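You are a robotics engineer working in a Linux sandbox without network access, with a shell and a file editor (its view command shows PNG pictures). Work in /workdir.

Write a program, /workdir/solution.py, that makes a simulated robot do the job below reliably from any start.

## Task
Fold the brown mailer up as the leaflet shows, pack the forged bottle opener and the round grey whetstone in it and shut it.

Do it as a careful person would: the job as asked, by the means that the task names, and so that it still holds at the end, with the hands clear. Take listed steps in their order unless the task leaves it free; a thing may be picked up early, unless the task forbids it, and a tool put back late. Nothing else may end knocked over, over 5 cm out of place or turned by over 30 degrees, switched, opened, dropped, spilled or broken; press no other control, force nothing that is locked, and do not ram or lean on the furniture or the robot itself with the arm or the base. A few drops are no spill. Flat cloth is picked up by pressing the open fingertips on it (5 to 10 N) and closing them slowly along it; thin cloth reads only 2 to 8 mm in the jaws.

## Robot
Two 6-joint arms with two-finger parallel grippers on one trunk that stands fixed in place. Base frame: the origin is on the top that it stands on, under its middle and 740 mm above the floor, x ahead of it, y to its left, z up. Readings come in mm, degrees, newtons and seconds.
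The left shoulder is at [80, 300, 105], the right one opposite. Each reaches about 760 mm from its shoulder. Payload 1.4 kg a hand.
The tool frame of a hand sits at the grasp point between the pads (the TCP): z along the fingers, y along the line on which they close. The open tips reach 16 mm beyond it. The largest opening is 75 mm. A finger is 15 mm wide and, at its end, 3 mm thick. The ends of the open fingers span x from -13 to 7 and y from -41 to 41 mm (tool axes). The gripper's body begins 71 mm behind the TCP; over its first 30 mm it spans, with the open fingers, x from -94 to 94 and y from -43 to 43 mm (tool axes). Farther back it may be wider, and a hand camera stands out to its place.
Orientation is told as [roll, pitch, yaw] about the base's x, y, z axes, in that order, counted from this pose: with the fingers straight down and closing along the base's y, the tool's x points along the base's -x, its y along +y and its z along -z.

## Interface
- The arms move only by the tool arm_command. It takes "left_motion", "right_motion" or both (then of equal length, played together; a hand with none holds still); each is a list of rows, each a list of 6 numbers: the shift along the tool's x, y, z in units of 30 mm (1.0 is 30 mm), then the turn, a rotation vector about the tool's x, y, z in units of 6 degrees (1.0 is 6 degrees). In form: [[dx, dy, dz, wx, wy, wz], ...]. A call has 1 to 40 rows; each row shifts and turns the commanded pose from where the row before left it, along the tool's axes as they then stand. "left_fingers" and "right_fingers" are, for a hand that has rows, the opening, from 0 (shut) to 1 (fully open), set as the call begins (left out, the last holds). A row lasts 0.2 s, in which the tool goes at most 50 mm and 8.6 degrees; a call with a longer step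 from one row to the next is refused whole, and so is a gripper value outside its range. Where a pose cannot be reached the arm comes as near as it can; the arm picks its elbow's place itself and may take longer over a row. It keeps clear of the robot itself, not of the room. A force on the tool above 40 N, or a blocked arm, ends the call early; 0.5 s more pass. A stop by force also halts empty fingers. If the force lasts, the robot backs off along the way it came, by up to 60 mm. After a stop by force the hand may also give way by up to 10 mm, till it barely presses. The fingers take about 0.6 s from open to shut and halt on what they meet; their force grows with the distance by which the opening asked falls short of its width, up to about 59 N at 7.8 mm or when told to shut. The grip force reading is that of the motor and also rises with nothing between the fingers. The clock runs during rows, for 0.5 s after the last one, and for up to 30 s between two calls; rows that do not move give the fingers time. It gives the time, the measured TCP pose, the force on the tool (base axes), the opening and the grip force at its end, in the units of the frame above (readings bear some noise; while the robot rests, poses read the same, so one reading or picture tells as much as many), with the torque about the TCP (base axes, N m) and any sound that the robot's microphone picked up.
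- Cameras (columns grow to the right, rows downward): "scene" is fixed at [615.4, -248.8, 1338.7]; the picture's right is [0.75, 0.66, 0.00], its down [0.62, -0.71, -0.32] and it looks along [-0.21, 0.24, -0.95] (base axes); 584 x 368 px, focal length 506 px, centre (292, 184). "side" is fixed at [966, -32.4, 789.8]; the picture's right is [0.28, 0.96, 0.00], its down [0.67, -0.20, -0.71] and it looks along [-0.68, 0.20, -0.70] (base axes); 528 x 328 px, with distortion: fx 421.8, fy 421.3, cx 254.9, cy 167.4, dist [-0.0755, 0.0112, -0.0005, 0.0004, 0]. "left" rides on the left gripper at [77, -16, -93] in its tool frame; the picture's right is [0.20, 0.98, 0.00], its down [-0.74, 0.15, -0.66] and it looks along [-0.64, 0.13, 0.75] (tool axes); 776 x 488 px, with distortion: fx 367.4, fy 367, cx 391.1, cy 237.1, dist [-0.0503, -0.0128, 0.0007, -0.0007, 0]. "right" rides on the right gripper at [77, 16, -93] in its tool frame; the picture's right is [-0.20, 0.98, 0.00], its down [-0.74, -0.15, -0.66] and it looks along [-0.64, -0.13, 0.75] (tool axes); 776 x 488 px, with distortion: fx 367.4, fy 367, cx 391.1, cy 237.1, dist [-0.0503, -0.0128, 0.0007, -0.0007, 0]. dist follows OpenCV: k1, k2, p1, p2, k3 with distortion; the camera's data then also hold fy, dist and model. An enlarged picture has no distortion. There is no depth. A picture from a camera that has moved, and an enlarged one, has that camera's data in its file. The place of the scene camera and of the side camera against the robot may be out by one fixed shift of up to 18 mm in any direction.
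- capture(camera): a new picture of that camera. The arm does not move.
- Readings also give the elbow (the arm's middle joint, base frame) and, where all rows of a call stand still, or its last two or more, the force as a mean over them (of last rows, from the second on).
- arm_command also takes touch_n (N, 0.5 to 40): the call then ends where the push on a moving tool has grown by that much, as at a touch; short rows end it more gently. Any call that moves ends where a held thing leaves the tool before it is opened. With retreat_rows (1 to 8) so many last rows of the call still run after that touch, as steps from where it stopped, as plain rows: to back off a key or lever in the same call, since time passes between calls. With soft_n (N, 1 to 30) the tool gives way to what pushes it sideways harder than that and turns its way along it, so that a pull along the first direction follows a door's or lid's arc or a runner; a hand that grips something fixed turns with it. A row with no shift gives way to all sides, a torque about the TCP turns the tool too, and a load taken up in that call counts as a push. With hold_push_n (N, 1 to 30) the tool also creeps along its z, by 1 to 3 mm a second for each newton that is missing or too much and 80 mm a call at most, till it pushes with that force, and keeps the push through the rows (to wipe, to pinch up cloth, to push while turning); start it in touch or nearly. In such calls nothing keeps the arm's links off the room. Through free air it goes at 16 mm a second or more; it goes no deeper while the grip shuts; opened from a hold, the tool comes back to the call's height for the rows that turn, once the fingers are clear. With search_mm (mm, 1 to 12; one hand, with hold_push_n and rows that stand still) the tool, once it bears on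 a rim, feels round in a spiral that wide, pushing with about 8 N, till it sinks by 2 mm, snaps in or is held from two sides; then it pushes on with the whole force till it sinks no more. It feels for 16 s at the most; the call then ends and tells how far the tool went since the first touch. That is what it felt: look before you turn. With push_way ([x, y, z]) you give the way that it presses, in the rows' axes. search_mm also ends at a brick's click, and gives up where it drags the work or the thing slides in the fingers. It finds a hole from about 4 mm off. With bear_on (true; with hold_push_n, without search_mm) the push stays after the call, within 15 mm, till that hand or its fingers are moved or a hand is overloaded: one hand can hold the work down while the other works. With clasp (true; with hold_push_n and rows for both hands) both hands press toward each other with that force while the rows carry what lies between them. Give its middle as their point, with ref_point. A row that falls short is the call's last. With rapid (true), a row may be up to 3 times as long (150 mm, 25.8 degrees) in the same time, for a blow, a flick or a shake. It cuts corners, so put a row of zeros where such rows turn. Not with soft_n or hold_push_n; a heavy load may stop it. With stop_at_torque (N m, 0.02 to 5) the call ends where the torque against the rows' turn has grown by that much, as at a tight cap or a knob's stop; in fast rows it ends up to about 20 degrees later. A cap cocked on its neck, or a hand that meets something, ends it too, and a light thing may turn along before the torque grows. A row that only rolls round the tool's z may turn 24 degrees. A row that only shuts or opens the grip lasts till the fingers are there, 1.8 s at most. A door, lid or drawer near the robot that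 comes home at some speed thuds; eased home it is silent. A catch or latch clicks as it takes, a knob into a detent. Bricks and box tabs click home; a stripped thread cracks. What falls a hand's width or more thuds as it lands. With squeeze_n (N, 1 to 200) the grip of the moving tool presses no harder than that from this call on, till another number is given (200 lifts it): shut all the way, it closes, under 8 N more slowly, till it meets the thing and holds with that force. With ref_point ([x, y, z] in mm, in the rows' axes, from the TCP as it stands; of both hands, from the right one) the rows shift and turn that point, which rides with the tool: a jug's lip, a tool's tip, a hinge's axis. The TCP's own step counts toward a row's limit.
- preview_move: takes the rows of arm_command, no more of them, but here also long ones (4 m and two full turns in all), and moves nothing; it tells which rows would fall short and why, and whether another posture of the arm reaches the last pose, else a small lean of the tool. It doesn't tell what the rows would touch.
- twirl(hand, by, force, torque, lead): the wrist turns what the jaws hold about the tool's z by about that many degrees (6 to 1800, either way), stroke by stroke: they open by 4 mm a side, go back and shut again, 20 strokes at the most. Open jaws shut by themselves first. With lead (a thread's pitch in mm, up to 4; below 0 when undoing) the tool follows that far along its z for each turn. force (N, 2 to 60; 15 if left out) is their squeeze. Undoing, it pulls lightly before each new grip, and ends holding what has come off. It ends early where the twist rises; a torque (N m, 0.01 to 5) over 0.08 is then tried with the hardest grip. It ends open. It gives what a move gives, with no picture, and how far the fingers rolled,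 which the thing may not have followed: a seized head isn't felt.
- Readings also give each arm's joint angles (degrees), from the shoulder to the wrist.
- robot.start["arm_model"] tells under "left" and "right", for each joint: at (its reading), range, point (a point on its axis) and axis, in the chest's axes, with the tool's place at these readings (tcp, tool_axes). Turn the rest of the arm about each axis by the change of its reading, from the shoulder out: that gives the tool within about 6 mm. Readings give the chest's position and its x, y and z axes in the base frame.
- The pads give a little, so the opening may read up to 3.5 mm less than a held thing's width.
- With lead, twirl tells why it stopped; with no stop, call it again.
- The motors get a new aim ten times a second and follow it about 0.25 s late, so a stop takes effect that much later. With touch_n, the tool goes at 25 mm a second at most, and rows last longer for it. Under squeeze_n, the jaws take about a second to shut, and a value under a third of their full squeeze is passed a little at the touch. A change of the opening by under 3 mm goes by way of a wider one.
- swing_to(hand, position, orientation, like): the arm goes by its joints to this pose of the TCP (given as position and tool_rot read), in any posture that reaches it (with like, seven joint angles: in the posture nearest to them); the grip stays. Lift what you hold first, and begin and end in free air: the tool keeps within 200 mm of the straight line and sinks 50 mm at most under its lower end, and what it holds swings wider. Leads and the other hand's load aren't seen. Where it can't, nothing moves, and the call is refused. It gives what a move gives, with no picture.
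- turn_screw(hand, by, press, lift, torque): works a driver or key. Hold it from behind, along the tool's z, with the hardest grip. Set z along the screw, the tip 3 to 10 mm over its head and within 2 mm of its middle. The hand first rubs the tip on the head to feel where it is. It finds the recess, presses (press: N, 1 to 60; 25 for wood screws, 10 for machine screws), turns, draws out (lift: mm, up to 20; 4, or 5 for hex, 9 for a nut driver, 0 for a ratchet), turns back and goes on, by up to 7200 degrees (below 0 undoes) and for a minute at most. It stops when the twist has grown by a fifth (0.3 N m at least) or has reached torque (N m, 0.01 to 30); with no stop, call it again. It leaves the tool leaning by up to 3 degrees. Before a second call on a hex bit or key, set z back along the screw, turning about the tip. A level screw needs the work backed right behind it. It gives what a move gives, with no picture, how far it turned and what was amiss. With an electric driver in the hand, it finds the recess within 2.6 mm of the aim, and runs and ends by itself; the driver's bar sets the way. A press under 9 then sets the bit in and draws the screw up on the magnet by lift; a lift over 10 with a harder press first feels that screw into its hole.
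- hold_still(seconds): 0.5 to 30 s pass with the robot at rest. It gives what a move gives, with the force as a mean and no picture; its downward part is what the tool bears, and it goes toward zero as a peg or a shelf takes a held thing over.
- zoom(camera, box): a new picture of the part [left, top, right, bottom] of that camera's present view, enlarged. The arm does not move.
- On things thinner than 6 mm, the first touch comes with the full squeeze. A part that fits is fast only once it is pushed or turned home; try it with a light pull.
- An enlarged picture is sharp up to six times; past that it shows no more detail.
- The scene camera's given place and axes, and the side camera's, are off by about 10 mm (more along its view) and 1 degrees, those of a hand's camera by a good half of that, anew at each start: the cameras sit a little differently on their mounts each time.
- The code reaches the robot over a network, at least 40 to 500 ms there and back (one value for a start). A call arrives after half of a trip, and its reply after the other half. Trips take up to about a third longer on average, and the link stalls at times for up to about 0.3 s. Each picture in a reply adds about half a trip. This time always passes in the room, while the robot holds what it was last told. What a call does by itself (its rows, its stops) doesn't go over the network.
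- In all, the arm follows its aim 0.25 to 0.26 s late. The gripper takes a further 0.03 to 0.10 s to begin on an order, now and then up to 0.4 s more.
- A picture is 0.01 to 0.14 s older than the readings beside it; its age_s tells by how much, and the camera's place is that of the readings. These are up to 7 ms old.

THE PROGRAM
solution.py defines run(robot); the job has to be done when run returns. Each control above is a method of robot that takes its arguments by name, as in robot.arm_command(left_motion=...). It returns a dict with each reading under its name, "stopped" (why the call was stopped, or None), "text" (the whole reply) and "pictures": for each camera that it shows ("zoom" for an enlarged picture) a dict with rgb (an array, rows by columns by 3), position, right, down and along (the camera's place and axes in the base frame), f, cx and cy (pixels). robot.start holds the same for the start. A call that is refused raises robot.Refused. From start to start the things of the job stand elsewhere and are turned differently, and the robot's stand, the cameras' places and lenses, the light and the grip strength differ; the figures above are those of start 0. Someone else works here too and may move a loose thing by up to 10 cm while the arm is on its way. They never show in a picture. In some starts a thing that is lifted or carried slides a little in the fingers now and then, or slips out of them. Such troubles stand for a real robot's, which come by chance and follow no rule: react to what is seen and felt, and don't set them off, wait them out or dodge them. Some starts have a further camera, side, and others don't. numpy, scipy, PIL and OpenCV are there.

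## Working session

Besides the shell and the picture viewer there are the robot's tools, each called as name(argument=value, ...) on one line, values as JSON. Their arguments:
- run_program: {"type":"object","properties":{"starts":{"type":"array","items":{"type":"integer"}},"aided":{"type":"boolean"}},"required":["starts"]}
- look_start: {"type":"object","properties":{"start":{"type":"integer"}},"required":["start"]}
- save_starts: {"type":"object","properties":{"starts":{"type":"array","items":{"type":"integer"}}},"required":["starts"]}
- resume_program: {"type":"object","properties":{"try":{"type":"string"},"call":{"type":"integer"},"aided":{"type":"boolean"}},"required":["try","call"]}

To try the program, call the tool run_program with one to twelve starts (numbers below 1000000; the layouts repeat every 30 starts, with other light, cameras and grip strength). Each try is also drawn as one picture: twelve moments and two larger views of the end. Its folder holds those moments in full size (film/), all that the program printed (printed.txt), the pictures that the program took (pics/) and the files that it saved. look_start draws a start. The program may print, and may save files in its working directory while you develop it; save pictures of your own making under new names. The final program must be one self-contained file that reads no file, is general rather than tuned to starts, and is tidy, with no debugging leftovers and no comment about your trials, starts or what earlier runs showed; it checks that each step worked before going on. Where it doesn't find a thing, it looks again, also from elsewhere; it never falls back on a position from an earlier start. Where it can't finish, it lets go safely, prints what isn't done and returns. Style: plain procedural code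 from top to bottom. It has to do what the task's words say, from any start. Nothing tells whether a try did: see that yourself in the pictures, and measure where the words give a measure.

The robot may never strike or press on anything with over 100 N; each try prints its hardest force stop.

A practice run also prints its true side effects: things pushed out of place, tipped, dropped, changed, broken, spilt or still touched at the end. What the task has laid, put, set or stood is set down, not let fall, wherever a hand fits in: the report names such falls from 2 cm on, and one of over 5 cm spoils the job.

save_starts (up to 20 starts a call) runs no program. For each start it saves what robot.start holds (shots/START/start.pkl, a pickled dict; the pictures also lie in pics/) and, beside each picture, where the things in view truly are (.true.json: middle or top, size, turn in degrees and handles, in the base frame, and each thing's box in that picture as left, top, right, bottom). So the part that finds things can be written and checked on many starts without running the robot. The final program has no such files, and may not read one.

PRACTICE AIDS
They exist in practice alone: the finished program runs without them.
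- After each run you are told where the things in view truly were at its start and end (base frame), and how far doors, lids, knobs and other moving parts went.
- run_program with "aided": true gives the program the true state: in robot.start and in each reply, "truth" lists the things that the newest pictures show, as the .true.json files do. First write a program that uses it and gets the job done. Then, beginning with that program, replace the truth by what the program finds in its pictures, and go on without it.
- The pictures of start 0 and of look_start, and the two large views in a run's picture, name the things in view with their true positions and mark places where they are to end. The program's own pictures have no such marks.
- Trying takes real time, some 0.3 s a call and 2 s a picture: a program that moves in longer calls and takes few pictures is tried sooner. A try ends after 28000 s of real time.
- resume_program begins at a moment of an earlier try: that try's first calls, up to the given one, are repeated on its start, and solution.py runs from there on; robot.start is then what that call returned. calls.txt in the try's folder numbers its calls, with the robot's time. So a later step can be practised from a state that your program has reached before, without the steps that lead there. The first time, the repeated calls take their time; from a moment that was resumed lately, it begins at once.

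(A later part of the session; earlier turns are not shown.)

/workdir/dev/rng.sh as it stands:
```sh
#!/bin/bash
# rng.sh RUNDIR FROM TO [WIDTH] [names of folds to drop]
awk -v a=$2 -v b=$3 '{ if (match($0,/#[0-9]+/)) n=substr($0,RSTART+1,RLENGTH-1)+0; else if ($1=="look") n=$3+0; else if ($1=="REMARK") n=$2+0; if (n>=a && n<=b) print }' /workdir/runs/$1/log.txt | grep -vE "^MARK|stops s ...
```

```bash
cd /workdir; cat dev/arm.py
```

```text
# The arms: joint ranges, stiffness (N mm per radian) and link lengths.
SIDE = {"left": 1, "right": -1}
RANGE = np.array([[-148, 173], [-88, 118], [2, 175], [-88, 88], [2, 178], [-118, 118]], float)
STIFFNESS = np.array([80, 80, 80, 10, 10, 10]) * 1e3
UPPER, FORE, FORE_BEND, WRIST, TOOL = 264.0, 252.24, np.radians(13.76), 74.0, np.array([44.1, 0, 165.9])
UP, TIP = np.array([0, 0, 1.0]), np.array([0, 0, 16.0])
FINGER = [(16, -5, 5, 0, 2.5), (0, -13, 7, 0, 4.5), (-10, -24, 7, 0, 6.5), (-20, -35, 7, 0, 10),
          (-35, -52, 8, 0, 16.5), (-57, -85, 10, 0, 26)]
state = {}


def about(i, angle):
    """Rotation about the x, y or z axis, in radians."""
    m, j, k = np.eye(3), (i + 1) % 3, (i + 2) % 3
    m[j, j] = m[k, k] = np.cos(angle)
    m[k, j], m[j, k] = np.sin(angle), -np.sin(angle)
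    return m


def turn_of(matrix):
    """Rotation vector in degrees."""
    return np.degrees(Rotation.from_matrix(matrix).as_rotvec())


def forward(hand, joints):
    """Place and axes of the TCP."""
    s, q = SIDE[hand], np.radians(joints)
    a, b, c = q[1], q[1] + q[2] - FORE_BEND, q[1] + q[2] + q[3]
    swing = about(2, -s * q[0])
    wrist = swing @ [20 + UPPER * np.sin(a) + FORE * np.sin(b) + WRIST * np.sin(c), 0,
                     UPPER * np.cos(a) + FORE * np.cos(b) + WRIST * np.cos(c)] + [60, 300 * s, 105]
    axes = swing @ about(1, c) @ about(0, -s * (q[4] - np.pi / 2)) @ about(2, -s * q[5])
    return wrist + axes @ TOOL, axes


def inverse(hand, place, axes):
    """Joint angles for a pose of the TCP, and by how much they stay within reach."""
    s = SIDE[hand]
    w = place - axes @ TOOL - [60, 300 * s, 105]
    swing = np.arctan2(w[1], w[0])
    m = about(2, -swing) @ axes
    pitch = np.arctan2(m[0, 2], m[2, 2]) % (2 * np.pi)
    r, z = np.hypot(w[0], w[1]) - 20 - WRIST * np.sin(pitch), w[2] - WRIST * np.cos(pitch)
    bend = np.arccos(np.clip((r * r + z * z - UPPER ** 2 - FORE ** 2) / (2 * UPPER * FORE), -1, 1))
    lift = np.arctan2(r, z) - np.arctan2(FORE * np.sin(bend), UPPER + FORE * np.cos(bend))
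    q = np.degrees([-s * swing, lift, bend + FORE_BEND, pitch - lift - bend - FORE_BEND,
                    np.pi / 2 - s * np.arcsin(np.clip(-m[1, 2], -1, 1)), -s * np.arctan2(m[1, 0], m[1, 1])])
    return q, min(np.min(q - RANGE[:, 0]), np.min(RANGE[:, 1] - q), UPPER + FORE - np.hypot(r, z))


def jacobian(hand, joints, point):
    """Shift of a point of the tool (mm) and the tool's turn (degrees) for one degree of each joint."""
    place, axes = forward(hand, joints)
    columns = []
    for step in np.eye(6) * 0.01:
        p, r = forward(hand, joints + step)
        d = r @ axes.T
        columns.append(np.r_[p + r @ point - place - axes @ point, np.degrees([d[2, 1], d[0, 2], d[1, 0]])] / 0.01)
    return np.array(columns).T


def call(name, **arguments):
    """One call to the robot; keeps the newest readings and counts the clicks that it hears."""
    try:
        reply = getattr(state["robot"], name)(**arguments)
    except state["robot"].Refused as refusal:
        raise Stuck("a call was refused: %s" % refusal)
    if "left_position" in reply:
        state["reply"] = reply
        state["clicks"] += reply["text"].count("click")
    return reply


def joints_read(hand):
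    return np.delete(np.array(state["reply"][hand + "_joint angles"], float), 2)


def joints_now(hand):
    """The joint readings, refined by the pose reading."""
    reply = state["reply"]
    axes = Rotation.from_euler("xyz", reply[hand + "_tool_rot"], degrees=True).as_matrix() @ np.diag([-1.0, 1, -1])
    q = joints_read(hand)
    p, r = forward(hand, q)
    slope = jacobian(hand, q, np.zeros(3))
    miss = np.r_[reply[hand + "_position"] - p, turn_of(axes @ r.T)]
    weight = np.diag([1, 1, 1, 4, 4, 4]) / 0.3 ** 2
    return q + np.linalg.solve(slope.T @ weight @ slope + np.eye(6) / 0.12 ** 2, slope.T @ weight @ miss)


def offsets(hand):
    """By how much the true joint angles differ from their readings."""
    return state["belief"][3:9] if hand == "left" else state["belief"][9:15]


def box_frame():
    x, y, yaw = state["belief"][:3]
    return np.array([x, y, 0.0]), spin(UP, yaw)


def width(hand):
    return state["reply"][hand + "_width"]


def hand_pose(hand, point=TIP):
    """Where a point of the tool truly is, and the tool's axes, in the box's frame."""
    p, r = forward(hand, joints_now(hand) + offsets(hand))
    centre, frame = box_frame()
    return frame.T @ (p + r @ point - centre), frame.T @ r


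def pose(place, axes, point=TIP, push=(0, 0, 0)):
    """A waypoint in the box's frame: that point of the tool at that place, pushing with that force."""
    return np.array(place, float), axes, np.array(point, float), np.array(push, float)


def pointing(z, x):
    """Tool axes with the fingers along z and the camera's side toward x."""
    z = unit(z)
    x = unit(np.array(x, float) - z * np.dot(x, z))
    return np.stack([x, np.cross(z, x), z], 1)


def solve(hand, waypoint):
    """Joint readings at a waypoint, the extra aim that gives its push, and the room left in reach."""
    place, axes, point, push = waypoint
    centre, frame = box_frame()
    q, room = inverse(hand, centre + frame @ (place - axes @ point), frame @ axes)
    extra = np.zeros(6)
    if push.any():
        extra = np.degrees(np.degrees(jacobian(hand, q, point)[:3].T @ (frame @ push)) / STIFFNESS)
    q = q - offsets(hand)
    return q, extra, min(room, inverse(hand, *forward(hand, q + extra))[1])


def within_range(hand, waypoint, extra):
    """Joint readings for a waypoint. At the end of a joint's range the point stays in place and the tool turns."""
    q, _, room = solve(hand, waypoint)
    low, high = RANGE[:, 0] + 1 - extra, RANGE[:, 1] - 1 - extra
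    if room < -25:
        raise Stuck("the %s arm cannot reach that far" % hand)
    if np.all((low < q) & (q < high)):
        return q
    place, axes = forward(hand, q)

    def miss(x):
        p, r = forward(hand, x)
        return np.r_[p - place + (r - axes) @ waypoint[2], turn_of(r @ axes.T) / 2]

    print("   RANGE", hand, q)
    return least_squares(miss, np.clip(q, low + 0.1, high - 0.1), bounds=(low, high), xtol=1e-4).x


def trace(hand, waypoints, step, turn):
    """Joint goals and extra aims, one for each row, along straight lines through the waypoints."""
    p, r = forward(hand, state["goal"][hand] + offsets(hand))
    centre, frame = box_frame()
    p, r, had, out = frame.T @ (p - centre), frame.T @ r, state["extra"][hand], []
    for place, axes, point, push in waypoints:
        start, rotation = p + r @ point, turn_of(axes @ r.T)
        extra = solve(hand, (place, axes, point, push))[1]
        count = int(np.ceil(max(np.linalg.norm(place - start) / step, np.linalg.norm(rotation) / turn,
                                np.abs(extra - had).max() / 2.5, 1)))
        for t in np.arange(1, count + 1) / count:
            between = pose(start + t * (place - start), Rotation.from_rotvec(np.radians(rotation * t)).as_matrix() @ r, point)
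            out.append((within_range(hand, between, had + t * (extra - had)), had + t * (extra - had)))
        p, r, had = place - axes @ point, axes, extra
    return out


def take_stock(hand):
    """Takes the measured pose as the commanded one, as the robot does at the start and after a stop."""
    q = joints_now(hand)
    state["goal"][hand], state["aim"][hand] = q, forward(hand, q)
    state["extra"][hand], state["lead"][hand] = np.zeros(6), np.zeros(6)


def play(plans, fingers=None, rest=0, retries=1, **options):
    """Runs joint goals on one or both arms, leading each joint by its friction. After a jolt it goes on once."""
    fingers, count = fingers or {}, max(len(plan) for plan in plans.values())
    aims = {}
    for hand, plan in plans.items():
        plan = plan or [(state["goal"][hand], state["extra"][hand])]
        at, lead, aims[hand] = joints_now(hand), state["lead"][hand], []
        if state["extra"][hand].any():
            at = state["goal"][hand]
        for q, extra in plan + plan[-1:] * (max(count, 1) - len(plan)):
            moving = np.abs(q - at) > 0.1
            lead = np.where(moving, np.sign(q - at), lead)
            at = np.where(moving, q, at)
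            aims[hand].append(np.clip(q + extra + lead * state["slack"][hand] + state["bias"][hand],
                                      RANGE[:, 0] + 0.5, RANGE[:, 1] - 0.5))
        state["goal"][hand], state["extra"][hand], state["lead"][hand] = *plan[-1], lead
    rows = {hand: [] for hand in plans}
    for i in range(max(count, 1)):
        ends = {hand: forward(hand, aims[hand][i]) for hand in plans}
        parts = max(int(max(np.linalg.norm(ends[h][0] - state["aim"][h][0]) / 48,
                            np.linalg.norm(turn_of(state["aim"][h][1].T @ ends[h][1])) / 8.4)) + 1 for h in plans)
        for hand in plans:
            (p, r), (p1, r1) = state["aim"][hand], ends[hand]
            rotation = turn_of(r.T @ r1) / parts
            for _ in range(parts):
                rows[hand].append([float(v) for v in np.r_[r.T @ (p1 - p) / parts / 30, rotation / 6]])
                r = r @ Rotation.from_rotvec(np.radians(rotation)).as_matrix()
            state["aim"][hand] = ends[hand]
    for hand in plans:
        rows[hand] += [[0.0] * 6] * rest
    for first in range(0, len(rows[hand]), 40):
        arguments = {h + "_motion": rows[h][first:first + 40] for h in plans}
        arguments.update({h + "_fingers": float(np.clip(mm / 75, 0, 1)) for h, mm in fingers.items()})
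        reply = call("arm_command", **arguments, **options)
        if reply["stopped"] or "out of reach" in reply["text"]:
            why = reply["stopped"] or "out of reach"
            nearly = all(np.linalg.norm(reply[hand + "_position"] - forward(hand, state["goal"][hand])[0]) < 14 for hand in plans)
            plans = {hand: plans.get(hand) or [(state["goal"][hand], state["extra"][hand])] for hand in (SIDE if reply["stopped"] else plans)}
            for hand in plans:
                take_stock(hand)
            if "touch_n" in options or not reply["stopped"] and nearly:
                return
            left_go, jolted = "left the tool" in why, "passed its limit" in why
            if left_go and state["carrying"]:
                raise Stuck("the %s slipped out of the fingers" % state["carrying"][0])
            if not left_go and not (jolted and retries):
                raise Stuck("a move was stopped: " + why[:90])
            done = max(min(range(len(plan)), key=lambda i: np.abs(plan[i][0] - state["goal"][hand]).max()) for hand, plan in plans.items())
            return play({hand: plan[min(done, len(plan) - 1):] for hand, plan in plans.items()}, fingers, rest, retries - jolted, **options)


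def move(hand, waypoints, opening=None, step=20, turn=6, rest=0, **options):
    """Moves one hand along straight lines; step and turn are those of a row of 0.2 s."""
    play({hand: trace(hand, waypoints, step, turn)}, None if opening is None else {hand: opening}, rest, **options)


def swing(goals, fingers=None):
    """Moves hands through free air to lists of joint angles."""
    plans = {}
    for hand, stations in goals.items():
        q, plans[hand] = state["goal"][hand], []
        for goal in np.array(stations, float):
            count = int(np.abs((goal - q) / [5, 5, 6, 7, 7, 8]).max()) + 2
            plans[hand] += [(q + (goal - q) * t, np.zeros(6)) for t in np.arange(1, count + 1) / count]
            q = goal
    play(plans, fingers)


def travel(waypoints, fingers=None):
    """Moves hands through free air, joint by joint."""
    swing({hand: [within_range(hand, waypoint, 0) for waypoint in way] for hand, way in waypoints.items()}, fingers)


class Stuck(Exception):
    """A step that cannot be done."""
```

```bash
cd /workdir; cat dev/main.py; dev/rng.sh 070_start136 196 281 200 | head -120
```

```text
def centre_tray():
    grasp_wall(-1, 88)
    let_go_wall(-1)
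    move("left", [porch(-1)], step=25, turn=8)


def let_go():
    """Sets down what is carried, opens the fingers, draws the hands back along them and raises the arms."""
    if state["carrying"]:
        (name, hand), state["carrying"] = state["carrying"], None
        place, axes = hand_pose(hand)
        state["things"][name][:2] = from_box(*place[:2])
        if width(hand) > JAWS[name][1]:
            with suppress(Stuck):
                move(hand, [pose([*place[:2], 0], axes)], step=5, touch_n=10)
    for s, hand in HAND.items():
        place, axes = hand_pose(hand)
        with suppress(Stuck):
            move(hand, [pose(place, axes)])
        with suppress(Stuck):
            grip(hand, width(hand) + 14)
            if place[2] < 230:
                move(hand, [pose(place - 60 * axes[:, 2] + up * UP, axes) for up in (0, 25)], step=15)
        with suppress(Stuck):
            if fold("back") > 30 and np.linalg.norm(place[:2]) < 230:
                move(hand, [aside(s)], step=25, turn=8)
    swing({hand: [ALOFT] for hand in SIDE}, dict.fromkeys(SIDE, 40))


def spring_back():
    """Walls that are not locked open again once they are let go."""
    limits = {} if state["locked"] else {"front": 74, "back": 72}
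    for s in HAND.keys() - state["locked"]:
        limits.update({name + TAG[s]: most for name, most in (("outer", 52), ("top", 48), ("front ear", 82), ("back ear", 82))})
    state["folds"].update({name: most for name, most in limits.items() if fold(name) > most})


def find_again(unsure):
    """Finds the mailer anew from above, and with the hands' cameras how these panels stand."""
    for camera in state["shift"]:
        found, score = find_mailer(picture(camera), state["belief"][:2], 180, state["belief"][2] + np.arange(-42, 43, 3))
        print("   again", camera, found, score)
        if score > 0.25:
            state["belief"][:3] = found
            break
    doubt(10, 4)
    if state["folds"]:
        view = beside if len(state["locked"]) == 2 and fold("lid") < 30 else porch
        travel({HAND[s]: [aside(s), view(s)] for s in HAND})
        loose = {"front": 9, "back": 9, **dict.fromkeys(unsure, UNSURE)}
        if not any([look(hand, loose, WIDE) for hand in SIDE]):
            raise Stuck("the mailer does not look as it should")


def attempt(step, arguments, unsure):
    """Does a step. Where it goes wrong, frees the hands, takes a new look and tries again."""
    for again in range(4):
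        try:
            if again:
                find_again(unsure)
            step(*arguments)
            return True
        except Stuck as trouble:
            print("Trouble: %s." % trouble); say("RETRY")
            with suppress(Stuck):
                let_go()
            spring_back()
    return False


# What is done, by which function with which arguments, and the panels that it folds.
STEPS = [
    ("find the things", survey, [], []),
    ("set the bottle opener aside", clear_away, [OPENER], []),
    ("set the whetstone aside", clear_away, [STONE], []),
    ("slide the mailer into place", place_mailer, [], []),
    ("lift the front wall", prise, [], ["front"]),
    ("raise the front and back walls", raise_walls, [], ["back", "front"]),
    ("turn the right ears in", fold_ears, [1], ["front ear+", "back ear+"]),
    ("turn the left ears in", fold_ears, [-1], ["front ear-", "back ear-"]),
    ("lock the right side wall", close_side, [1], ["outer+", "top+", "inner+"]),
    ("lock the left side wall", close_side, [-1], ["outer-", "top-", "inner-"]),
    ("set the tray straight", centre_tray, [], []),
    ("pack the bottle opener", pack, [OPENER], []),
    ("pack the whetstone", pack, [STONE], []),
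    ("crease the lid's wings", crease_wings, [], ["wing+", "wing-"]),
    ("fold the right wing in", fold_wing, [1], ["wing+"]),
    ("fold the left wing in", fold_wing, [-1], ["wing-"]),
    ("fold the tuck", crease_tuck, [1], ["tuck"]),
    ("shut the lid", shut_lid, [1], ["lid", "tuck"]),
]


def run(robot):
    begin(robot)
    for i, (_, *step) in enumerate(STEPS):
        if not attempt(*step):
            print("Not done: %s." % "; ".join(text for text, *_ in STEPS[i:]))
            return
    with suppress(Stuck):
        travel({HAND[s]: [aside(s)] for s in HAND})
    print("The mailer is folded, packed and shut.")
over #197 R [14 -7 33] w40 off [-2 -9 -3] | [220 2 -87] front=134 back=71
 look right 200 404 0.55 [227.9 6.1 -88.5] front=81(0)
front #200 R [8 -61 87] w40 off [1 -5 -1] | [220 2 -87] front=80 back=71
DONE raise the front and back walls #202 | [220 2 -87] 
 look left 204 403 0.72 [228.9 5.1 -86.8] 
 look right 207 518 0.61 [228.8 2.1 -86.6] front=82(1) front ear+=-1(1)
swept #208 R [73 -38 27] w0 off [1 -6 0] | [220 2 -87] front=70 fe+=142 back=71
 look right 210 551 0.68 [228.8 2.2 -86.7] front=81(2) front ear+=87(2)
ear #210 R [158 -38 51] w0 off [2 -3 -1] | [220 2 -87] front=70 fe+=80 back=71
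 look right 212 571 0.81 [228.3 2.3 -86.4] back=71(1) back ear+=0(0)
swept #213 R [72 34 29] w0 off [0 -3 -2] | [220 2 -87] front=70 fe+=80 be+=130 back=74
 look right 215 457 0.85 [228.3 2.1 -86.3] back=74(1) back ear+=73(1)
ear #215 R [155 33 51] w0 off [1 -4 -2] | [220 2 -87] front=70 fe+=80 be+=73 back=74
DONE turn the right ears in #217 | [220 2 -87] fe+=80 be+=73
 look right 219 276 0.69 [226.5 2.8 -87.2] 
 REMARK 221 ["left hand out of reach, approached as far as the arm can: row 11 (row 11: the arm would meet the robot's body; short by 20.0 mm and 0.0 degrees)"]
Trouble: a move was stopped: out of reach.
RETRY #221 | [220 3 -87] front=70 fe+=80 be+=73 back=74
 RANGE left [-34.4 -37.6 143.2 88.8 46.5 -15.3]
 RANGE left [-34.4 -37.7 140.3 91.6 46.5 -15.3]
 RANGE left [-34.4 -37.6 137.5 94.4 46.5 -15.3]
 REMARK 228 ["left hand out of reach, approached as far as the arm can: row 1 (row 1: the arm would meet the robot's body; short by 14.0 mm and 1.0 degrees)"]
 REMARK 229 ["left hand out of reach, approached as far as the arm can: row 4 (row 4: the arm would meet the robot's body; short by 9.0 mm and 7.0 degrees)"]
 again scene [221.5 12.8 -87.2] 0.91633713
 look left 233 883 0.78 [227.6 3.5 -87.3] front=69(0) back=74(0) front ear-=-2(0) back ear-=1(1)
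 look right 234 818 0.81 [228.3 3.4 -87.2] front=70(0) back=73(1) front ear-=-1(1) back ear-=-0(1)
 look right 236 364 0.84 [228.1 2.2 -87. ] 
 REMARK 238 ["left hand out of reach, approached as far as the arm can: row 12 (row 12: the arm would meet the robot's body; short by 17.0 mm and 0.0 degrees)"]
Trouble: a move was stopped: out of reach.
RETRY #238 | [219 4 -87] front=70 fe+=80 be+=73 back=74
 RANGE left [-34.7 -35.4 141.6 88.5 48.2 -16.6]
 RANGE left [-34.7 -35.5 138.8 91.4 48.2 -16.6]
 RANGE left [-34.7 -35.4 135.9 94.2 48.2 -16.6]
 REMARK 245 ["left hand out of reach, approached as far as the arm can: row 1 (row 1: the arm would meet the robot's body; short by 14.0 mm and 1.0 degrees)"]
 REMARK 246 ["left hand out of reach, approached as far as the arm can: row 3 (row 3: the arm would meet the robot's body; short by 4.0 mm and 3.0 degrees)"]
 again scene [223.1 12.2 -87. ] 0.90456486
 look left 250 848 0.79 [227.2 4. -87.2] front=69(0) back=74(0) front ear-=-1(0) back ear-=0(1)
 look right 251 820 0.82 [227.4 3.9 -87.2] front=70(0) back=73(1) front ear-=-1(1) back ear-=-0(1)
 look right 253 383 0.87 [226.8 2.5 -87.3] 
 REMARK 255 ["left hand out of reach, approached as far as the arm can: row 12 (row 12: the arm would meet the robot's body; short by 17.0 mm and 0.0 degrees)"]
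Trouble: a move was stopped: out of reach.
RETRY #255 | [217 4 -87] front=70 fe+=80 be+=73 back=73
 RANGE left [-34.8 -34.7 141. 88.3 48.7 -16.5]
 RANGE left [-34.8 -34.8 138.2 91.2 48.7 -16.5]
 RANGE left [-34.8 -34.7 135.4 94. 48.7 -16.5]
 REMARK 262 ["left hand out of reach, approached as far as the arm can: row 1 (row 1: the arm would meet the robot's body; short by 12.0 mm and 1.0 degrees)"]
 REMARK 263 ["left hand out of reach, approached as far as the arm can: row 3 (row 3: the arm would meet the robot's body; short by 6.0 mm and 5.0 degrees)"]
 again scene [221.8 12.5 -87.3] 0.921356
 look left 267 825 0.78 [225.8 4.1 -87.3] front=69(0) back=74(0) front ear-=-1(0) back ear-=1(1)
 look right 268 814 0.81 [226.1 4.1 -87.2] front=70(0) back=73(1) front ear-=-1(1) back ear-=-0(1)
 look right 270 372 0.84 [226.3 3.3 -87.3] 
 REMARK 272 ["left hand out of reach, approached as far as the arm can: row 11 (row 11: the arm would meet the robot's body; short by 3.0 mm and 0.0 degrees)"]
Trouble: a move was stopped: out of reach.
RETRY #272 | [216 5 -87] front=70 fe+=80 be+=73 back=73
 RANGE left [-35.1 -33.7 140.8 88.6 48.9 -17.2]
 RANGE left [-35.1 -33.8 138. 91.5 48.9 -17.2]
 RANGE left [-35.1 -33.8 135.2 94.3 48.9 -17.2]
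 REMARK 279 ["left hand out of reach, approached as far as the arm can: row 1 (row 1: the arm would meet the robot's body; short by 14.0 mm and 1.0 degrees)"]
 REMARK 280 ["left hand out of reach, approached as far as the arm can: row 3 (row 3: the arm would meet the robot's body; short by 9.0 mm and 7.0 degrees)"]
Not done: turn the left ears in
```

```bash
cd /workdir; cat dev/selfc.py dev/dry.py; cat dev/job.py; grep -h "REMARK" runs/070_*/printed.txt runs/068_*/printed.txt | cut -c1-170 | sort | uniq -c | sort -rn | head -30
```

```text
"""margin to the controller's own-body check, from a capsule fit to previews"""
import pickle,numpy as np
def make(G):
    about,SIDE,UPPER,FORE,WRIST,TOOL,FB=[G[k] for k in('about','SIDE','UPPER','FORE','WRIST','TOOL','FORE_BEND')]
    x=pickle.load(open('/workdir/tmp/caps.pkl','rb')); N='base plate link1 upper fore wrist wmotor motor railA railB fingA fingB cam stalk post pole'.split(); Lk=[0,0,1,2,3,4,4,6,6,6,6,6,6,6,-1,-1]
    hand=N[5:14]; mov=N[4:14]
    PB=[((h,a),(h,b)) for h in SIDE for a in hand for b in N[:4]]+[((h,a),(h,b)) for h in SIDE for a in mov for b in N[14:]]+[(('right',a),('left',b)) for a in mov for b in mov]
    ix=lambda k:N.index(k[1])+(16 if k[0]=='right' else 0); I=np.array([[ix(a),ix(b)] for a,b in PB]); r=np.r_[x[:,6],x[:,6]]
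    def ends(hand,q):
        s,q=SIDE[hand],np.radians(q); a,b,c=q[1],q[1]+q[2]-FB,q[1]+q[2]+q[3]; sw=about(2,-s*q[0]); o=np.array([60,300*s,105.]); sh=o+sw@[20,0,0]
        Ra,Rb,Rc=sw@about(1,a),sw@about(1,b),sw@about(1,c); el=sh+Ra[:,2]*UPPER; w1=el+Rb[:,2]*FORE; w2=w1+Rc[:,2]*WRIST; Ry=Rc@about(0,-s*(q[4]-np.pi/2)); Rt=Ry@about(2,-s*q[5]); M=np.diag([1,-s,1.])
        F=[(o,M),(o,sw@M),(sh,Ra@M),(w1,Rb@M),(w2,Rc@M),(w2,Ry@M),(w2+Rt@TOOL,Rt@M),(np.zeros(3),M)]
        return np.array([[F[l][0]+F[l][1]@p[k:k+3] for k in(0,3)] for l,p in zip(Lk,x)])
    def margin(ql,qr):
        E=np.r_[ends('left',ql),ends('right',qr)]; a,b,c,d=E[I[:,0],0],E[I[:,0],1],E[I[:,1],0],E[I[:,1],1]
        u,v,w=b-a,d-c,a-c; A,B,C,D,Ee=[np.sum(p*q,-1) for p,q in((u,u),(u,v),(v,v),(u,w),(v,w))]
        s=np.clip((B*Ee-C*D)/(A*C-B*B+1e-9),0,1); t=np.clip((B*s+Ee)/(C+1e-9),0,1); s=np.clip((B*t-D)/(A+1e-9),0,1)
        m=np.linalg.norm(w+s[:,None]*u-t[:,None]*v,axis=-1)-r[I[:,0]]-r[I[:,1]]; i=m.argmin()
        return m[i],'%s %s/%s %s'%(*PB[i][0],*PB[i][1])
    return margin
import sys,pickle,json,glob,os,numpy as np
from scipy.spatial.transform import Rotation as Ro
R0=np.diag([-1.,1,-1]); SIDE=('left','right')
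os.chdir('/workdir/tmp'); g={}
exec(open('/workdir/solution.py').read(),g)
class Mock:
    class Refused(Exception): pass
    def __init__(s,i):
        s.start=pickle.load(open(f'/workdir/shots/{i}/start.pkl','rb')); T={}
        for f in glob.glob(f'/workdir/shots/{i}/pics/*.true.json'):
            for t in json.load(open(f))['things']: T[t['name']]=t
        s.start['truth']=list(T.values()); s.t=0; s.w={h:75. for h in SIDE}; s.n=0
    def rep(s):
        r=dict(s.start); r['time']=round(s.t,1); r['text']=''; r['stopped']=None
        if g['BLOB']: r['truth']=[]
        for h in SIDE:
            q=g['state']['goal'][h]; p,R=g['forward'](h,q)
            r[h+'_position']=p; r[h+'_tool_rot']=Ro.from_matrix(R@R0).as_euler('xyz',degrees=True).tolist(); r[h+'_joint angles']=np.insert(q,2,0); r[h+'_width']=s.w[h]
        return r
    def arm_command(s,**k):
        for h in SIDE:
            if h+'_fingers' in k: s.w[h]=k[h+'_fingers']*75
        s.t+=0.9+0.2*len(k.get('left_motion') or k.get('right_motion'))
        return s.rep()
    def hold_still(s,seconds): s.t+=seconds; return s.rep()
    def capture(s,camera): s.n+=1; return dict(s.rep(),pictures=s.start['pictures'])
    def zoom(s,camera,box): s.n+=1; return dict(s.rep(),pictures={'zoom':s.start['pictures'][camera]})
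m=Mock(int(sys.argv[1])); g['look']=lambda h,*a,**k:m.capture(h); g['find_mount']=lambda h:True
g['run'](m); t=open('log.txt').read(); print(t[t.index('Traceback'):] if 'Traceback' in t else 'dry ok',m.t,'s',m.n,'pictures')


# The mailer's place (x, y, yaw) while it is flat and once its walls are up, and where its middle stays while it is turned.
BENCH, STAND = np.array([230.0, 4, -90]), np.array([252.0, 4, -90])
TURNING_SPOT, MIDDLE = np.array([236.0, 4]), np.array([0, 40.0, 0])
ALOFT = [0, -5, 62, 70, 90, 0]
HAND = {1: "right", -1: "left"}
TAG = {1: "+", -1: "-"}
X, Y = np.array([1.0, 0, 0]), np.array([0, 1.0, 0])


def to_box(point):
    centre, frame = box_frame()
    return frame.T @ (np.array(point, float) - centre)


def hand_goal(hand):
    """Where the fingertips were last sent, in the box's frame."""
    place, axes = forward(hand, state["goal"][hand] + offsets(hand))
    return to_box(place + axes @ TIP)


def wrapped(degrees):
    return (degrees + 180) % 360 - 180


def leaning(toward, tilt, camera):
    """Tool axes with the hand leaning that way from upright, and its camera on the given side."""
    return spin(np.cross(UP, toward), tilt) @ pointing(-UP, camera)


def posed(s, out, back, camera):
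    """Tool axes of the hand on side s, leaning outward and toward the lid; its camera is outward (0) or in front (90)."""
    lean = np.array([s * out, back, 1e-9])
    return leaning(lean * [1, 1, 0] + 1e-9 * X, np.hypot(out, back), spin(UP, -s * camera) @ X * s)


def facing(hand, place, tilt=12, roll=60):
    """Tool axes at a place for a hand that leans toward its own shoulder, its camera rolled aside."""
    back = unit((to_box([60, 300 * SIDE[hand], 0]) - place) * [1, 1, 0])
    return leaning(back, tilt, spin(UP, roll * SIDE[hand]) @ back)


def both(waypoints, step=20, turn=6, **options):
    """Moves several hands at once along straight lines."""
    play({hand: trace(hand, way, step, turn) for hand, way in waypoints.items()}, **options)


def grip(hand, opening, squeeze=200, rest=2):
    play({hand: []}, {hand: opening}, rest, squeeze_n=squeeze)


def lift(*hands, by=40):
    """Takes the strain out of the arms where they stand, then lifts the hands."""
    ways = {}
    for hand in hands:
        place, axes = hand_pose(hand)
        ways[hand] = [pose(place, axes, push=(0, 0, -4))] if state["extra"][hand].any() else []
        ways[hand] += [pose(place + 4 * UP, axes), pose(place + by * UP, axes)]
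    both(ways, step=12)


def bear_down(spots, force):
    """Sets fingertips on the card: {hand: (place, axes)}."""
    both({hand: [pose(place + 12 * UP, axes)] for hand, (place, axes) in spots.items()})
    both({hand: [pose(place - UP, axes), pose(place - UP, axes, push=-force * UP)] for hand, (place, axes) in spots.items()}, step=5)


def rise():
    """Takes both hands straight up, above all that stands on the table, and ahead of their shoulders."""
    ways = {}
    for hand in SIDE:
        place, axes = hand_pose(hand)
        back = facing(hand, place, 0, 0)[:, 0]
        stations = [(z, spin(np.cross(UP, back), tilt) @ axes) for z, tilt in ((140, 8), (220, 24), (320, 44))]
        ways[hand] = [pose([*place[:2], z], leaned) for z, leaned in stations if place[2] < 200]
    both(ways, step=30)
    swing({hand: [ALOFT] for hand in SIDE})


def on_card(point, margin=14):
    ring = point[:2] + margin * np.array([(np.cos(a), np.sin(a)) for a in np.arange(12) * np.pi / 6] + [(0, 0)])
    return np.any([inside(name, ring, 0.1) for name in NAMES], 0).all()


def slide(grips, goal):
    """Slides the flat mailer toward (x, y, yaw) under one fingertip or two: {hand: point of the card}."""
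    force, creep = 8.0, 1.2
    bear_down({hand: (p, facing(hand, p)) for hand, p in grips.items()}, force)
    middle, angle = np.mean(list(grips.values()), 0), wrapped(goal[2] - state["belief"][2])
    shift = to_box([*goal[:2], 0] + spin(UP, goal[2]) @ middle) - middle
    count = int(max(np.linalg.norm(shift) / 14, abs(angle) / 4)) + 2
    ways = {}
    for hand, p in grips.items():
        path = [middle + t * shift + spin(UP, t * angle) @ (p - middle) - UP for t in np.linspace(0, creep, count + 1)]
        ways[hand] = [pose(b, facing(hand, b), push=force * (0.5 * unit(b - a + 1e-6) - UP)) for a, b in zip(path, path[1:])]
    both(ways, step=50, turn=30)
    lift(*grips)
    state["belief"][:3] = goal
    find_flat(grips)


def find_flat(hands):
    """Finds the flat mailer again near where it was thought to be, under these hands."""
    expected = state["belief"][:3].copy()
    for camera in ["scene", *hands]:
        found, _ = find_mailer(picture(camera), expected, 130, expected[2] + np.arange(-40, 41, 2))
        if found is not None:
            state["belief"][:3] = found
            doubt(12, 3)
            if any(look(hand, reaches=WIDE, share=0.55) for hand in hands):
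                if camera == "scene":
                    state["shift"][camera][:2] += state["belief"][:2] - found[:2]
                return
    raise Stuck("the mailer is not where it was expected")


def hover(grips):
    """Brings hands over points of the flat card, looks, and shuts the fingers."""
    known = {hand: hand in state["calibrated"] for hand in grips}
    travel({hand: [pose(p + 45 * UP, facing(hand, p))] for hand, p in grips.items()}, {hand: 0 if known[hand] else 75 for hand in grips})
    state["calibrated"] |= {hand for hand in grips if not known[hand] and find_mount(hand)}
    if not any([look(hand, reaches=WIDE, share=0.55) for hand in grips]):
        find_flat(grips)
    if not all(known.values()):
        play({hand: [] for hand in grips}, {hand: 0 for hand in grips}, 2)


def spot_for(yaw):
    """The mailer's place when its middle is on the turning spot."""
    return np.r_[TURNING_SPOT - (spin(UP, yaw) @ MIDDLE)[:2], yaw]


def elbow_room(hand, point):
    """How freely a hand works at a point: neither too near the robot nor too far from it."""
    reach = np.linalg.norm(to_box([60, 300 * SIDE[hand], 0]) - point)
    return min(reach - 200, 520 - reach, np.linalg.norm(to_box([10, 0, 0]) - point) - 160, 60)


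def good_spots(hand):
    """Points of the flat card at which a hand works freely, the best first. While its camera is unknown,
    its open fingertips should be seen against the card there."""
    def merit(point):
        axes = facing(hand, point)
        eye = point + 45 * UP + axes @ ([77, -16 * SIDE[hand], -93] - TIP)
        sights = [point + 45 * UP + side * 39 * axes[:, 1] - eye for side in (-1, 1)]
        backed = hand in state["calibrated"] or all(on_card(eye - sight * eye[2] / sight[2], 20) for sight in sights)
        return elbow_room(hand, point) - np.linalg.norm(point - MIDDLE) / 4 + 45 * backed

    points = [np.array([x, y, CARD]) for x in (-75, 0, 75) for y in (-85, -20, 40, 90, 160)]
    return sorted(points, key=merit, reverse=True)


def best_spots():
    """Each hand with its best point of the flat card, the freer hand first."""
    return sorted(((hand, good_spots(hand)[0]) for hand in SIDE), key=lambda spot: np.linalg.norm(spot[1] - MIDDLE) / 4 - elbow_room(*spot))


def place_mailer():
    """Slides the flat mailer in front of the robot and turns its lid away from it."""
    for _ in range(12):
        miss = BENCH - state["belief"][:3]
        miss[2] = wrapped(miss[2])
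        goal = spot_for(state["belief"][2])
        if np.linalg.norm(miss[:2]) < 14 and abs(miss[2]) < 4:
            return
        if np.linalg.norm(goal[:2] - state["belief"][:2]) > (35 if abs(miss[2]) > 20 else 65):
            hand, point = best_spots()[0]
            grips = {hand: point}
            swing({other: [ALOFT] for other in SIDE if other != hand})
        elif abs(miss[2]) > 20:
            stroke = miss[2] / np.ceil((abs(miss[2]) - 8) / 55)
            across = spin(UP, 90 - 0.58 * stroke - state["belief"][2]) @ X * 125
            middles = sorted((np.array([x, y, CARD]) for x in range(-40, 41, 5) for y in range(-10, 81, 5)), key=lambda p: np.linalg.norm(p - MIDDLE))
            middle = next(p for p in middles if on_card(p + across) and on_card(p - across))
            grips, goal = {"left": middle + across, "right": middle - across}, spot_for(state["belief"][2] + stroke)
        else:
            grips, goal = {HAND[s]: np.array([128.0 * s, 35, CARD]) for s in HAND}, BENCH
        hover(grips)
        slide(grips, goal)
        say("slid")
    raise Stuck("the mailer would not slide into place")


def fold(name):
    return state["folds"].get(name, 0.0)


def on_panel(name, folds, x, y, off=0.0):
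    """The point that lies that far off a panel's outer face, and the panel's axes, at these folds."""
    turns, shifts = panel_frames({**state["folds"], **folds})
    i = NAMES.index(name)
    return turns[i] @ [x, y, -off] + shifts[i], turns[i]


def prise():
    """Lifts the front wall off the table: one finger pins the base, the other holds the wall's edge by friction."""
    hand, flat, length, peak = "right", leaning(X, 12, X), 58.6, 58
    side, inset, level, skew = np.sign(flat[1, 1]), 12.0, CARD, 0.0

    def rolled(roll, opening, back=0, force=0):
        axes = spin(-X, roll + skew) @ flat
        return pose([45, inset - 52.5, level - 1] - back * axes[:, 2], axes, TIP + side * opening / 2 * Y, -force * UP)

    def edge(angle):
        run, rise = inset + length * np.cos(np.radians(angle)), length * np.sin(np.radians(angle))
        return np.hypot(run, rise), np.degrees(np.arctan2(rise, run))

    def touched(roll, finger):
        move(hand, [rolled(roll, 75, 3), rolled(roll, 75), rolled(roll, 75, 0, 10)], step=5, turn=3, rest=1)
        return hand_pose(hand, TIP + finger * side * 38.5 * Y)[0][2]

    if fold("front") >= 19:
        return
    swing({"left": [ALOFT]})
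    travel({hand: [rolled(-2, 75, 70), rolled(-2, 75, 25)]}, {hand: 75})
    see(hand, {"front": 8})
    for attempt in range(6):
        angle = max(fold("front"), 0)
        if angle >= 19:
            say("prised", hand)
            return
        inset = np.sqrt(70.5 ** 2 - (length * np.sin(np.radians(angle))) ** 2) - length * np.cos(np.radians(angle))
        (span, slope), (end_span, end_slope) = edge(angle), edge(peak)
        start = max(slope - 10, -2.5 - 0.5 * (attempt % 2))
        end, narrow = start + end_slope - slope, np.cos(np.radians(slope - start))
        move(hand, [rolled(start, 75, 25), rolled(start, 75, 8)], step=10)
        see(hand, {"front": 8})
        if angle < 3:
            table, card = touched(-8, -1), touched(4, 1)
            level, skew = card, np.degrees((table - card + CARD) / 77)
            print("   touched", round(table, 1), round(card, 1), round(skew, 1))
            move(hand, [rolled(start, 75, 4)])
        move(hand, [rolled(start, 75), rolled(start, 75, 0, 13)], step=5)
        say("  landed %.1f" % start, hand)
        move(hand, [rolled(start, span * narrow, 0, 13)], 45, rest=7, squeeze_n=11)
        say("  pinched %.1f" % (span * narrow), hand)
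        move(hand, [rolled(start, span * narrow, 0, 22)], 45, rest=1, squeeze_n=15)
        say("  pinched %.1f" % (span * narrow), hand)
        move(hand, [rolled(start + k * (end - start), (span + k * k * (end_span - span)) * narrow, 0, 22) for k in (0.25, 0.5, 0.75, 1)], turn=2.5, rest=5)
        say("  rolled %.1f" % (end_span * narrow), hand)
        move(hand, [rolled(end, 75, 0, 15)], 75, rest=1, squeeze_n=200)
        move(hand, [rolled(end, 75, -1, 3), rolled(end - 10, 75, 25)], step=10)
        doubt(2, 1)
        state["folds"]["front"] = max(fold("front"), 14)
        see(hand, {"front": 12})
    if fold("front") < 15:
        raise Stuck("the front wall would not come off the table")
```

```bash
cd /workdir; cat dev/rng.sh; cat dev/build.py; cat dev/e30.py dev/e36.py; cat dev/dbg.py; for r in 070_start125; do dev/rng.sh $r 0 2000 200 | grep -B4 -A3 -E "REMARK|Trouble" | head -40; done
```

```text
#!/bin/bash
# rng.sh RUNDIR FROM TO [WIDTH] [names of folds to drop]
awk -v a=$2 -v b=$3 '{ if (match($0,/#[0-9]+/)) n=substr($0,RSTART+1,RLENGTH-1)+0; else if ($1=="look") n=$3+0; else if ($1=="REMARK") n=$2+0; if (n>=a && n<=b) print }' /workdir/runs/$1/log.txt | grep -vE "^MARK|stops so far: [0-9], the hardest at [0-9]+ N'\]|^    [a-zA-Z ]|^Traceback" | sed -E "s/ chg \[[^]]*\]//; s/ dq \[[^]]*\]//; s/ ~[a-z]+[-+]?=[-0-9]+//g; s/ (${5:-zz})[-+]?=[-0-9]+//g; s/ [a-z]+[-+]?=-?[0-2]( |$)/ /g; s/ [a-z]+[-+]?=-?[0-2]( |$)/ /g; s/ t[0-9]+ / /; s/np.float..//g; s/ 2.0 0//; s/ +/ /g; s/\[ /[/g; s/ box / /; s/good //" | cut -c1-${4:-130}
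"""build.py EXPERIMENT [RUN:CALL|RUN:MARK ...]: assembles a development solution.py"""
import sys,base64,zlib,os,pickle,glob,re
parts=['model','fit','arm','see']+[p for p in('find','job','fold','carry','pack','main') if os.path.exists(f'/workdir/dev/{p}.py')]+['dbg',sys.argv[1]]
s=''.join(open(f'/workdir/dev/{p}.py').read() for p in parts); B=[]
for a in sys.argv[2:]:
    r,c=a.split(':')
    for d in sorted(glob.glob(f'/workdir/runs/{int(r):03d}_*' if r.isdigit() else '/workdir/runs/'+r)):
        m=[c] if c.isdigit() else re.findall(r'MARK %s (\d+)'%c,open(d+'/log.txt').read())
        if not m: continue
        L=[l for l in pickle.load(open(d+'/log.pkl','rb')) if l[0]<=int(m[-1])]; T={}
        for l in L:
            for t in l[2].get('truth') or []: T[t['name'].replace('brown mailer ','')]=dict(t,n=l[0])
        R=L[-1][3]['reply']; print(os.path.basename(d),'call',L[-1][0],L[-1][1])
        B.append((list(map(float,[*R['left_elbow'],*R['right_elbow'],*R['left_position'],*R['right_position']])),base64.b64encode(zlib.compress(pickle.dumps((L[-1][0],L[-1][3],T)))).decode()))
s+='\nBLOB=%r\n'%B
s+='''
def run(robot):
    try:
        if BLOB:
            R=robot.start; k=np.r_[R['left_elbow'],R['right_elbow'],R['left_position'],R['right_position']] if 'left_elbow' in R else 0
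            restore(robot,min(BLOB,key=lambda b:np.abs(np.array(b[0])-k).sum())[1])
        else: begin(robot); _note(robot.start)
        trial()
    except Exception:
        import traceback; print(traceback.format_exc()[-700:])
    dump()
'''
open('/workdir/solution.py','w').write(s)
FROM,TO=None,99
def trial():
    for i in range(state.get('step',0) if FROM is None else FROM,min(TO,len(STEPS))):
        ok=attempt(*STEPS[i][1:])
        if not ok: print('Not done:',STEPS[i][0]); return
        state['step']=i+1; say('DONE '+STEPS[i][0]); print('    ',things_true(),state['things']); mark('s%d'%(i+1))
def trial():
    n=_D['n']; s=1
    def rest():
        roll_side(s); square_side(s); withdraw(s, [15 * s, -10, 40]); withdraw(-s, [-10 * s, 0, 40]); doubt(5, 2); see(HAND[s], {"front": 6, "back": 6}); say("side")
    try:
        kept = state["belief"][:3].copy(); press_ears(-s); state["belief"][:3] = kept; rest(); return
    except Stuck as t: print('Trouble',t)


# ---- development only ----
import os, builtins, pickle, copy, base64, zlib, time as _time
np.set_printoptions(precision=1, suppress=True, linewidth=220)
_LOG = open('log.txt', 'w'); _D = {'n': 0, 'log': [], 'truth': {}, 'looks': 0}
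def print(*a): builtins.print(*a, file=_LOG, flush=True)
def _note(r):
    for t in r.get('truth') or []: _D['truth'][t['name'].replace('brown mailer ', '')] = dict(t, n=_D['n'])
_call = call
def call(name, **a):
    r = _call(name, **a); _D['n'] += 1; _note(r)
    rem = [l for l in r['text'].split('\n') if l and not l.startswith(('stops so far', 'time', 'left_', 'right_', 'chest', 'left joints', 'right joints'))] if name == 'arm_command' else []
    if rem: print('   REMARK', _D['n'], rem)
    _D['log'].append([_D['n'], name, {k: v for k, v in r.items() if k != 'pictures'}, snap()])
    if len(_D['log']) % 10 == 0: dump()
    return r
def snap(): return copy.deepcopy({k: v for k, v in state.items() if k != 'robot'} | {'reply': {k: v for k, v in state['reply'].items() if k not in ('pictures', 'truth', 'arm_model')}})
def dump(): pickle.dump(_D['log'], open('log.pkl', 'wb'))
TN = {'front wall': 'front', 'back wall': 'back', 'lid': 'lid', 'tuck flap': 'tuck'}
for _s, _t in (('right', '+'), ('left', '-')):
    for _a, _b in (('outer wall', 'outer'), ('wall top', 'top'), ('inner wall', 'inner'), ('front ear', 'front ear'), ('back ear', 'back ear'), ('lid wing', 'wing')):
        TN[_s + ' ' + _a] = _b + _t
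def true_folds(): return {TN[k]: t['now'] for k, t in _D['truth'].items() if k in TN}
def true_box(): b = _D['truth']['brown mailer']; return np.array([*b['centre'][:2], b['yaw']])
def say(tag='', *hands):
    out = [tag, '#%d' % _D['n'], 't%.0f' % state['reply']['time']]
    for h in hands:
        p, r = hand_pose(h); out += [h[0].upper(), p.round().astype(int), 'w%.0f' % width(h), 'off', (p - hand_goal(h)).round().astype(int)]
    if 'brown mailer' in _D['truth']:
        b = _D['truth']['brown mailer']
        out += ['| box', true_box().astype(int), b['centre'][2], b['tilt'], ' '.join('%s%s=%.0f' % ('' if t['n'] == _D['n'] else '~', TN[k].replace('front ear', 'fe').replace('back ear', 'be'), t['now']) for k, t in _D['truth'].items() if k in TN and abs(t['now']) > 0.9)]
    print(*out)
def mark(name): _D['log'][-1][3] = snap(); print('MARK', name, _D['n']); dump()
def restore(robot, blob):
    _D['n'], s, _D['truth'] = pickle.loads(zlib.decompress(base64.b64decode(blob))); state.update({'clicks': 0, 'locked': set(), 'misses': dict.fromkeys(SIDE, 0), **s}); state['robot'] = robot
_look = look
def look(hand, *a, **k):
    fit = _look(hand, *a, **k)
    _D['log'][-1][3] = snap()
    if fit is None: print('   look', hand, _D['n'], 'FAILED'); return None
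    im = fit['camera']['rgb'][:, :, ::-1].copy()
    for u, g in zip(*fit['marks']): cv2.circle(im, (int(round(u[0] * 16)), int(round(u[1] * 16))), 18, (0, 255, 0) if g else (0, 0, 255), -1, cv2.LINE_AA, 4)
    cv2.putText(im, '%d %s' % (_D['n'], hand), (5, 24), 0, 0.8, (0, 255, 255), 2); cv2.imwrite('fit_%03d.jpg' % _D['n'], im)
    loose = (a[0] if a else k.get('loose')) or {}
    print('   look', hand, _D['n'], 'good', fit['good'], '%.2f' % fit['share'], 'chg', fit['change'][:6], 'box', state['belief'][:3], 'dq', offsets(hand), ' '.join('%s=%.0f(%.0f)' % (n, fit['folds'][n], s) for n, s in zip(loose, fit['sd'][6:])))
    return fit
def shot(*a, **k): pass
def force(h):
    q = joints_now(h); dq = state['goal'][h] + state['extra'][h] - q
    return box_frame()[1].T @ np.linalg.lstsq(np.degrees(jacobian(h, q, TIP)[:3]).T[:5] / STIFFNESS[:5, None], np.radians(dq)[:5], rcond=None)[0]
def fine(t):
    F = true_folds()
    if 'top' + t in F: print('       ', ' '.join('%s=%.1f' % (k, F[k + t]) for k in ('outer', 'top', 'inner')), 'grip', state['reply'][HAND[1 if t == '+' else -1] + '_grip_force'], state['reply'][HAND[1 if t == '+' else -1] + '_width'])
def things_true():
    return ' '.join('%s %s z%d t%d'%(k[-6:],np.r_[t['centre'][:2],t['yaw']].astype(int),t['centre'][2],t.get('tilt',0)) for k,t in _D['truth'].items() if k[-6:] in('opener','tstone'))
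 look right 165 462 0.83 [233.9 3.4 -88. ] back=70(1) back ear+=82(1)
ear #165 R [158 37 53] w0 off [3 0 -1] | [231 11 -86] front=72 back=70 be+=81 fe+=80
DONE turn the right ears in #167 | [231 11 -86] be+=81 fe+=80
 look right 169 335 0.71 [233.4 1.5 -87.5] 
 REMARK 171 ["left hand out of reach, approached as far as the arm can: row 11 (row 11: the arm would meet the robot's body; short by 18.0 mm and 0.0 degrees)"]
Trouble: a move was stopped: out of reach.
RETRY #171 | [231 12 -87] front=72 back=70 be+=81 fe+=80
 RANGE left [-34.6 -36.2 143.4 87.5 46.3 -18.6]
 RANGE left [-34.6 -36.4 140.6 90.4 46.3 -18.6]
 RANGE left [-34.6 -36.3 137.7 93.2 46.3 -18.6]
 REMARK 178 ["left hand out of reach, approached as far as the arm can: row 1 (row 1: the arm would meet the robot's body; short by 10.0 mm and 1.0 degrees)"]
 REMARK 179 ["left hand out of reach, approached as far as the arm can: row 2 (row 2: the arm would meet the robot's body; short by 3.0 mm and 2.0 degrees)"]
 again scene [233.4 -3.5 -87.5] 0.8920732
 look left 183 840 0.74 [236. 3.1 -87.9] front=72(0) back=71(0) front ear-=-1(0) back ear-=0(1)
 look right 184 812 0.75 [235.8 3.3 -87.9] front=73(0) back=70(0) front ear-=-1(1) back ear-=-0(1)
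--
shut #231 R [94 -2 51] w15 off [0 1 7] | [247 47 -89] 5.0 2 fe-=92 outer-=3 be-=91 front=84 be+=92 inner+=100 top+=72 outer+=90 fe+=91
roll #232 R [96 -1 48] w9 off [1 2 4] | [247 47 -89] 3.0 1 fe-=92 outer-=3 be-=91 front=84 be+=90 inner+=118 top+=61 outer+=90 fe+=90
back #233 R [96 -4 43] w11 off [0 -3 -5] | [246 48 -90] fe-=91 outer-=3 be-=90 front=84 be+=90 inner+=113 top+=67 outer+=90 fe+=90
back #234 R [96 -6 42] w12 off [0 -4 -6] | [246 48 -90] fe-=92 outer-=3 be-=90 front=84 be+=90 inner+=105 top+=76 outer+=90 fe+=90
 REMARK 235 ['heard: click, click']
back #235 R [95 -8 43] w14 off [0 -6 -5] | [245 49 -91] fe-=94 outer-=3 be-=91 front=85 be+=90 inner+=100 top+=81 outer+=90 fe+=90
opened #236 R [97 -1 47] w26 off [1 0 -1] | [245 49 -91] fe-=93 outer-=3 be-=91 be+=90 inner+=99 top+=81 outer+=90 fe+=89
home #239 R [96 -7 64] w0 off [2 -2 2] | [245 49 -91] fe-=94 outer-=3 be-=91 be+=90 inner+=99 top+=81 outer+=90 fe+=90
--
 look right 266 434 0.64 [247.4 -35.4 -92.7] 
pinch #268 L [-79 -4 50] w42 off [7 -1 3] | [247 -28 -93] inner-=10 fe-=89 top-=98 outer-=88 be-=89 be+=90 inner+=88 top+=91 outer+=90 fe+=90
pinch #269 L [-85 -4 47] w35 off [3 1 3] | [248 -28 -93] inner-=22 fe-=90 top-=98 outer-=88 be-=89 be+=90 inner+=88 top+=91 outer+=90 fe+=90
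pinch #270 L [-92 -3 43] w30 off [-1 2 1] | [248 -28 -93] inner-=41 fe-=90 top-=98 outer-=89 be-=89 be+=90 inner+=88 top+=91 outer+=90 fe+=90
 REMARK 271 ['stopped in row 3 (left hand): the held thing left the tool; the commanded pose is now the measured one']
pinch #272 L [-93 -5 43] w26 off [-2 1 0] | [248 -30 -92] inner-=54 fe-=91 top-=98 outer-=90 be-=89 be+=89 inner+=88 top+=91 outer+=90 fe+=89
shut #273 L [-92 -3 53] w17 off [2 2 8] | [248 -30 -92] 6.0 2 inner-=83 fe-=90 top-=82 outer-=90 be-=90 be+=90 inner+=88 top+=91 outer+=90 fe+=90
roll #274 L [-95 -5 49] w10 off [0 0 4] | [248 -30 -92] 3.0 1 inner-=112 fe-=90 top-=68 outer-=90 be-=90 be+=90 inner+=88 top+=91 outer+=90 fe+=89
roll #275 L [-94 -5 48] w9 off [0 0 3] | [247 -30 -91] inner-=118 fe-=90 top-=62 outer-=90 be-=90 be+=89 inner+=88 top+=91 outer+=90 fe+=89
back #276 L [-94 -9 45] w11 off [0 -3 -3] | [247 -31 -91] inner-=106 fe-=90 top-=74 outer-=90 be-=90 be+=90 inner+=88 top+=91 outer+=90 fe+=89
 REMARK 277 ['heard: click, click']
back #277 L [-95 -10 45] w12 off [-1 -5 -3] | [246 -31 -91] inner-=100 fe-=90 top-=81 outer-=90 be-=90 be+=90 inner+=88 top+=91 outer+=90 fe+=89
opened #278 L [-94 -7 49] w26 off [0 -2 2] | [246 -31 -90] inner-=99 fe-=89 top-=81 outer-=90 be-=90 be+=90 inner+=88 top+=91 outer+=90 fe+=90
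home #281 L [-96 -6 63] w0 off [-2 -1 1] | [246 -31 -90] inner-=94 fe-=90 top-=86 outer-=90 be-=90 be+=90 inner+=88 top+=91 outer+=90 fe+=90
--
```

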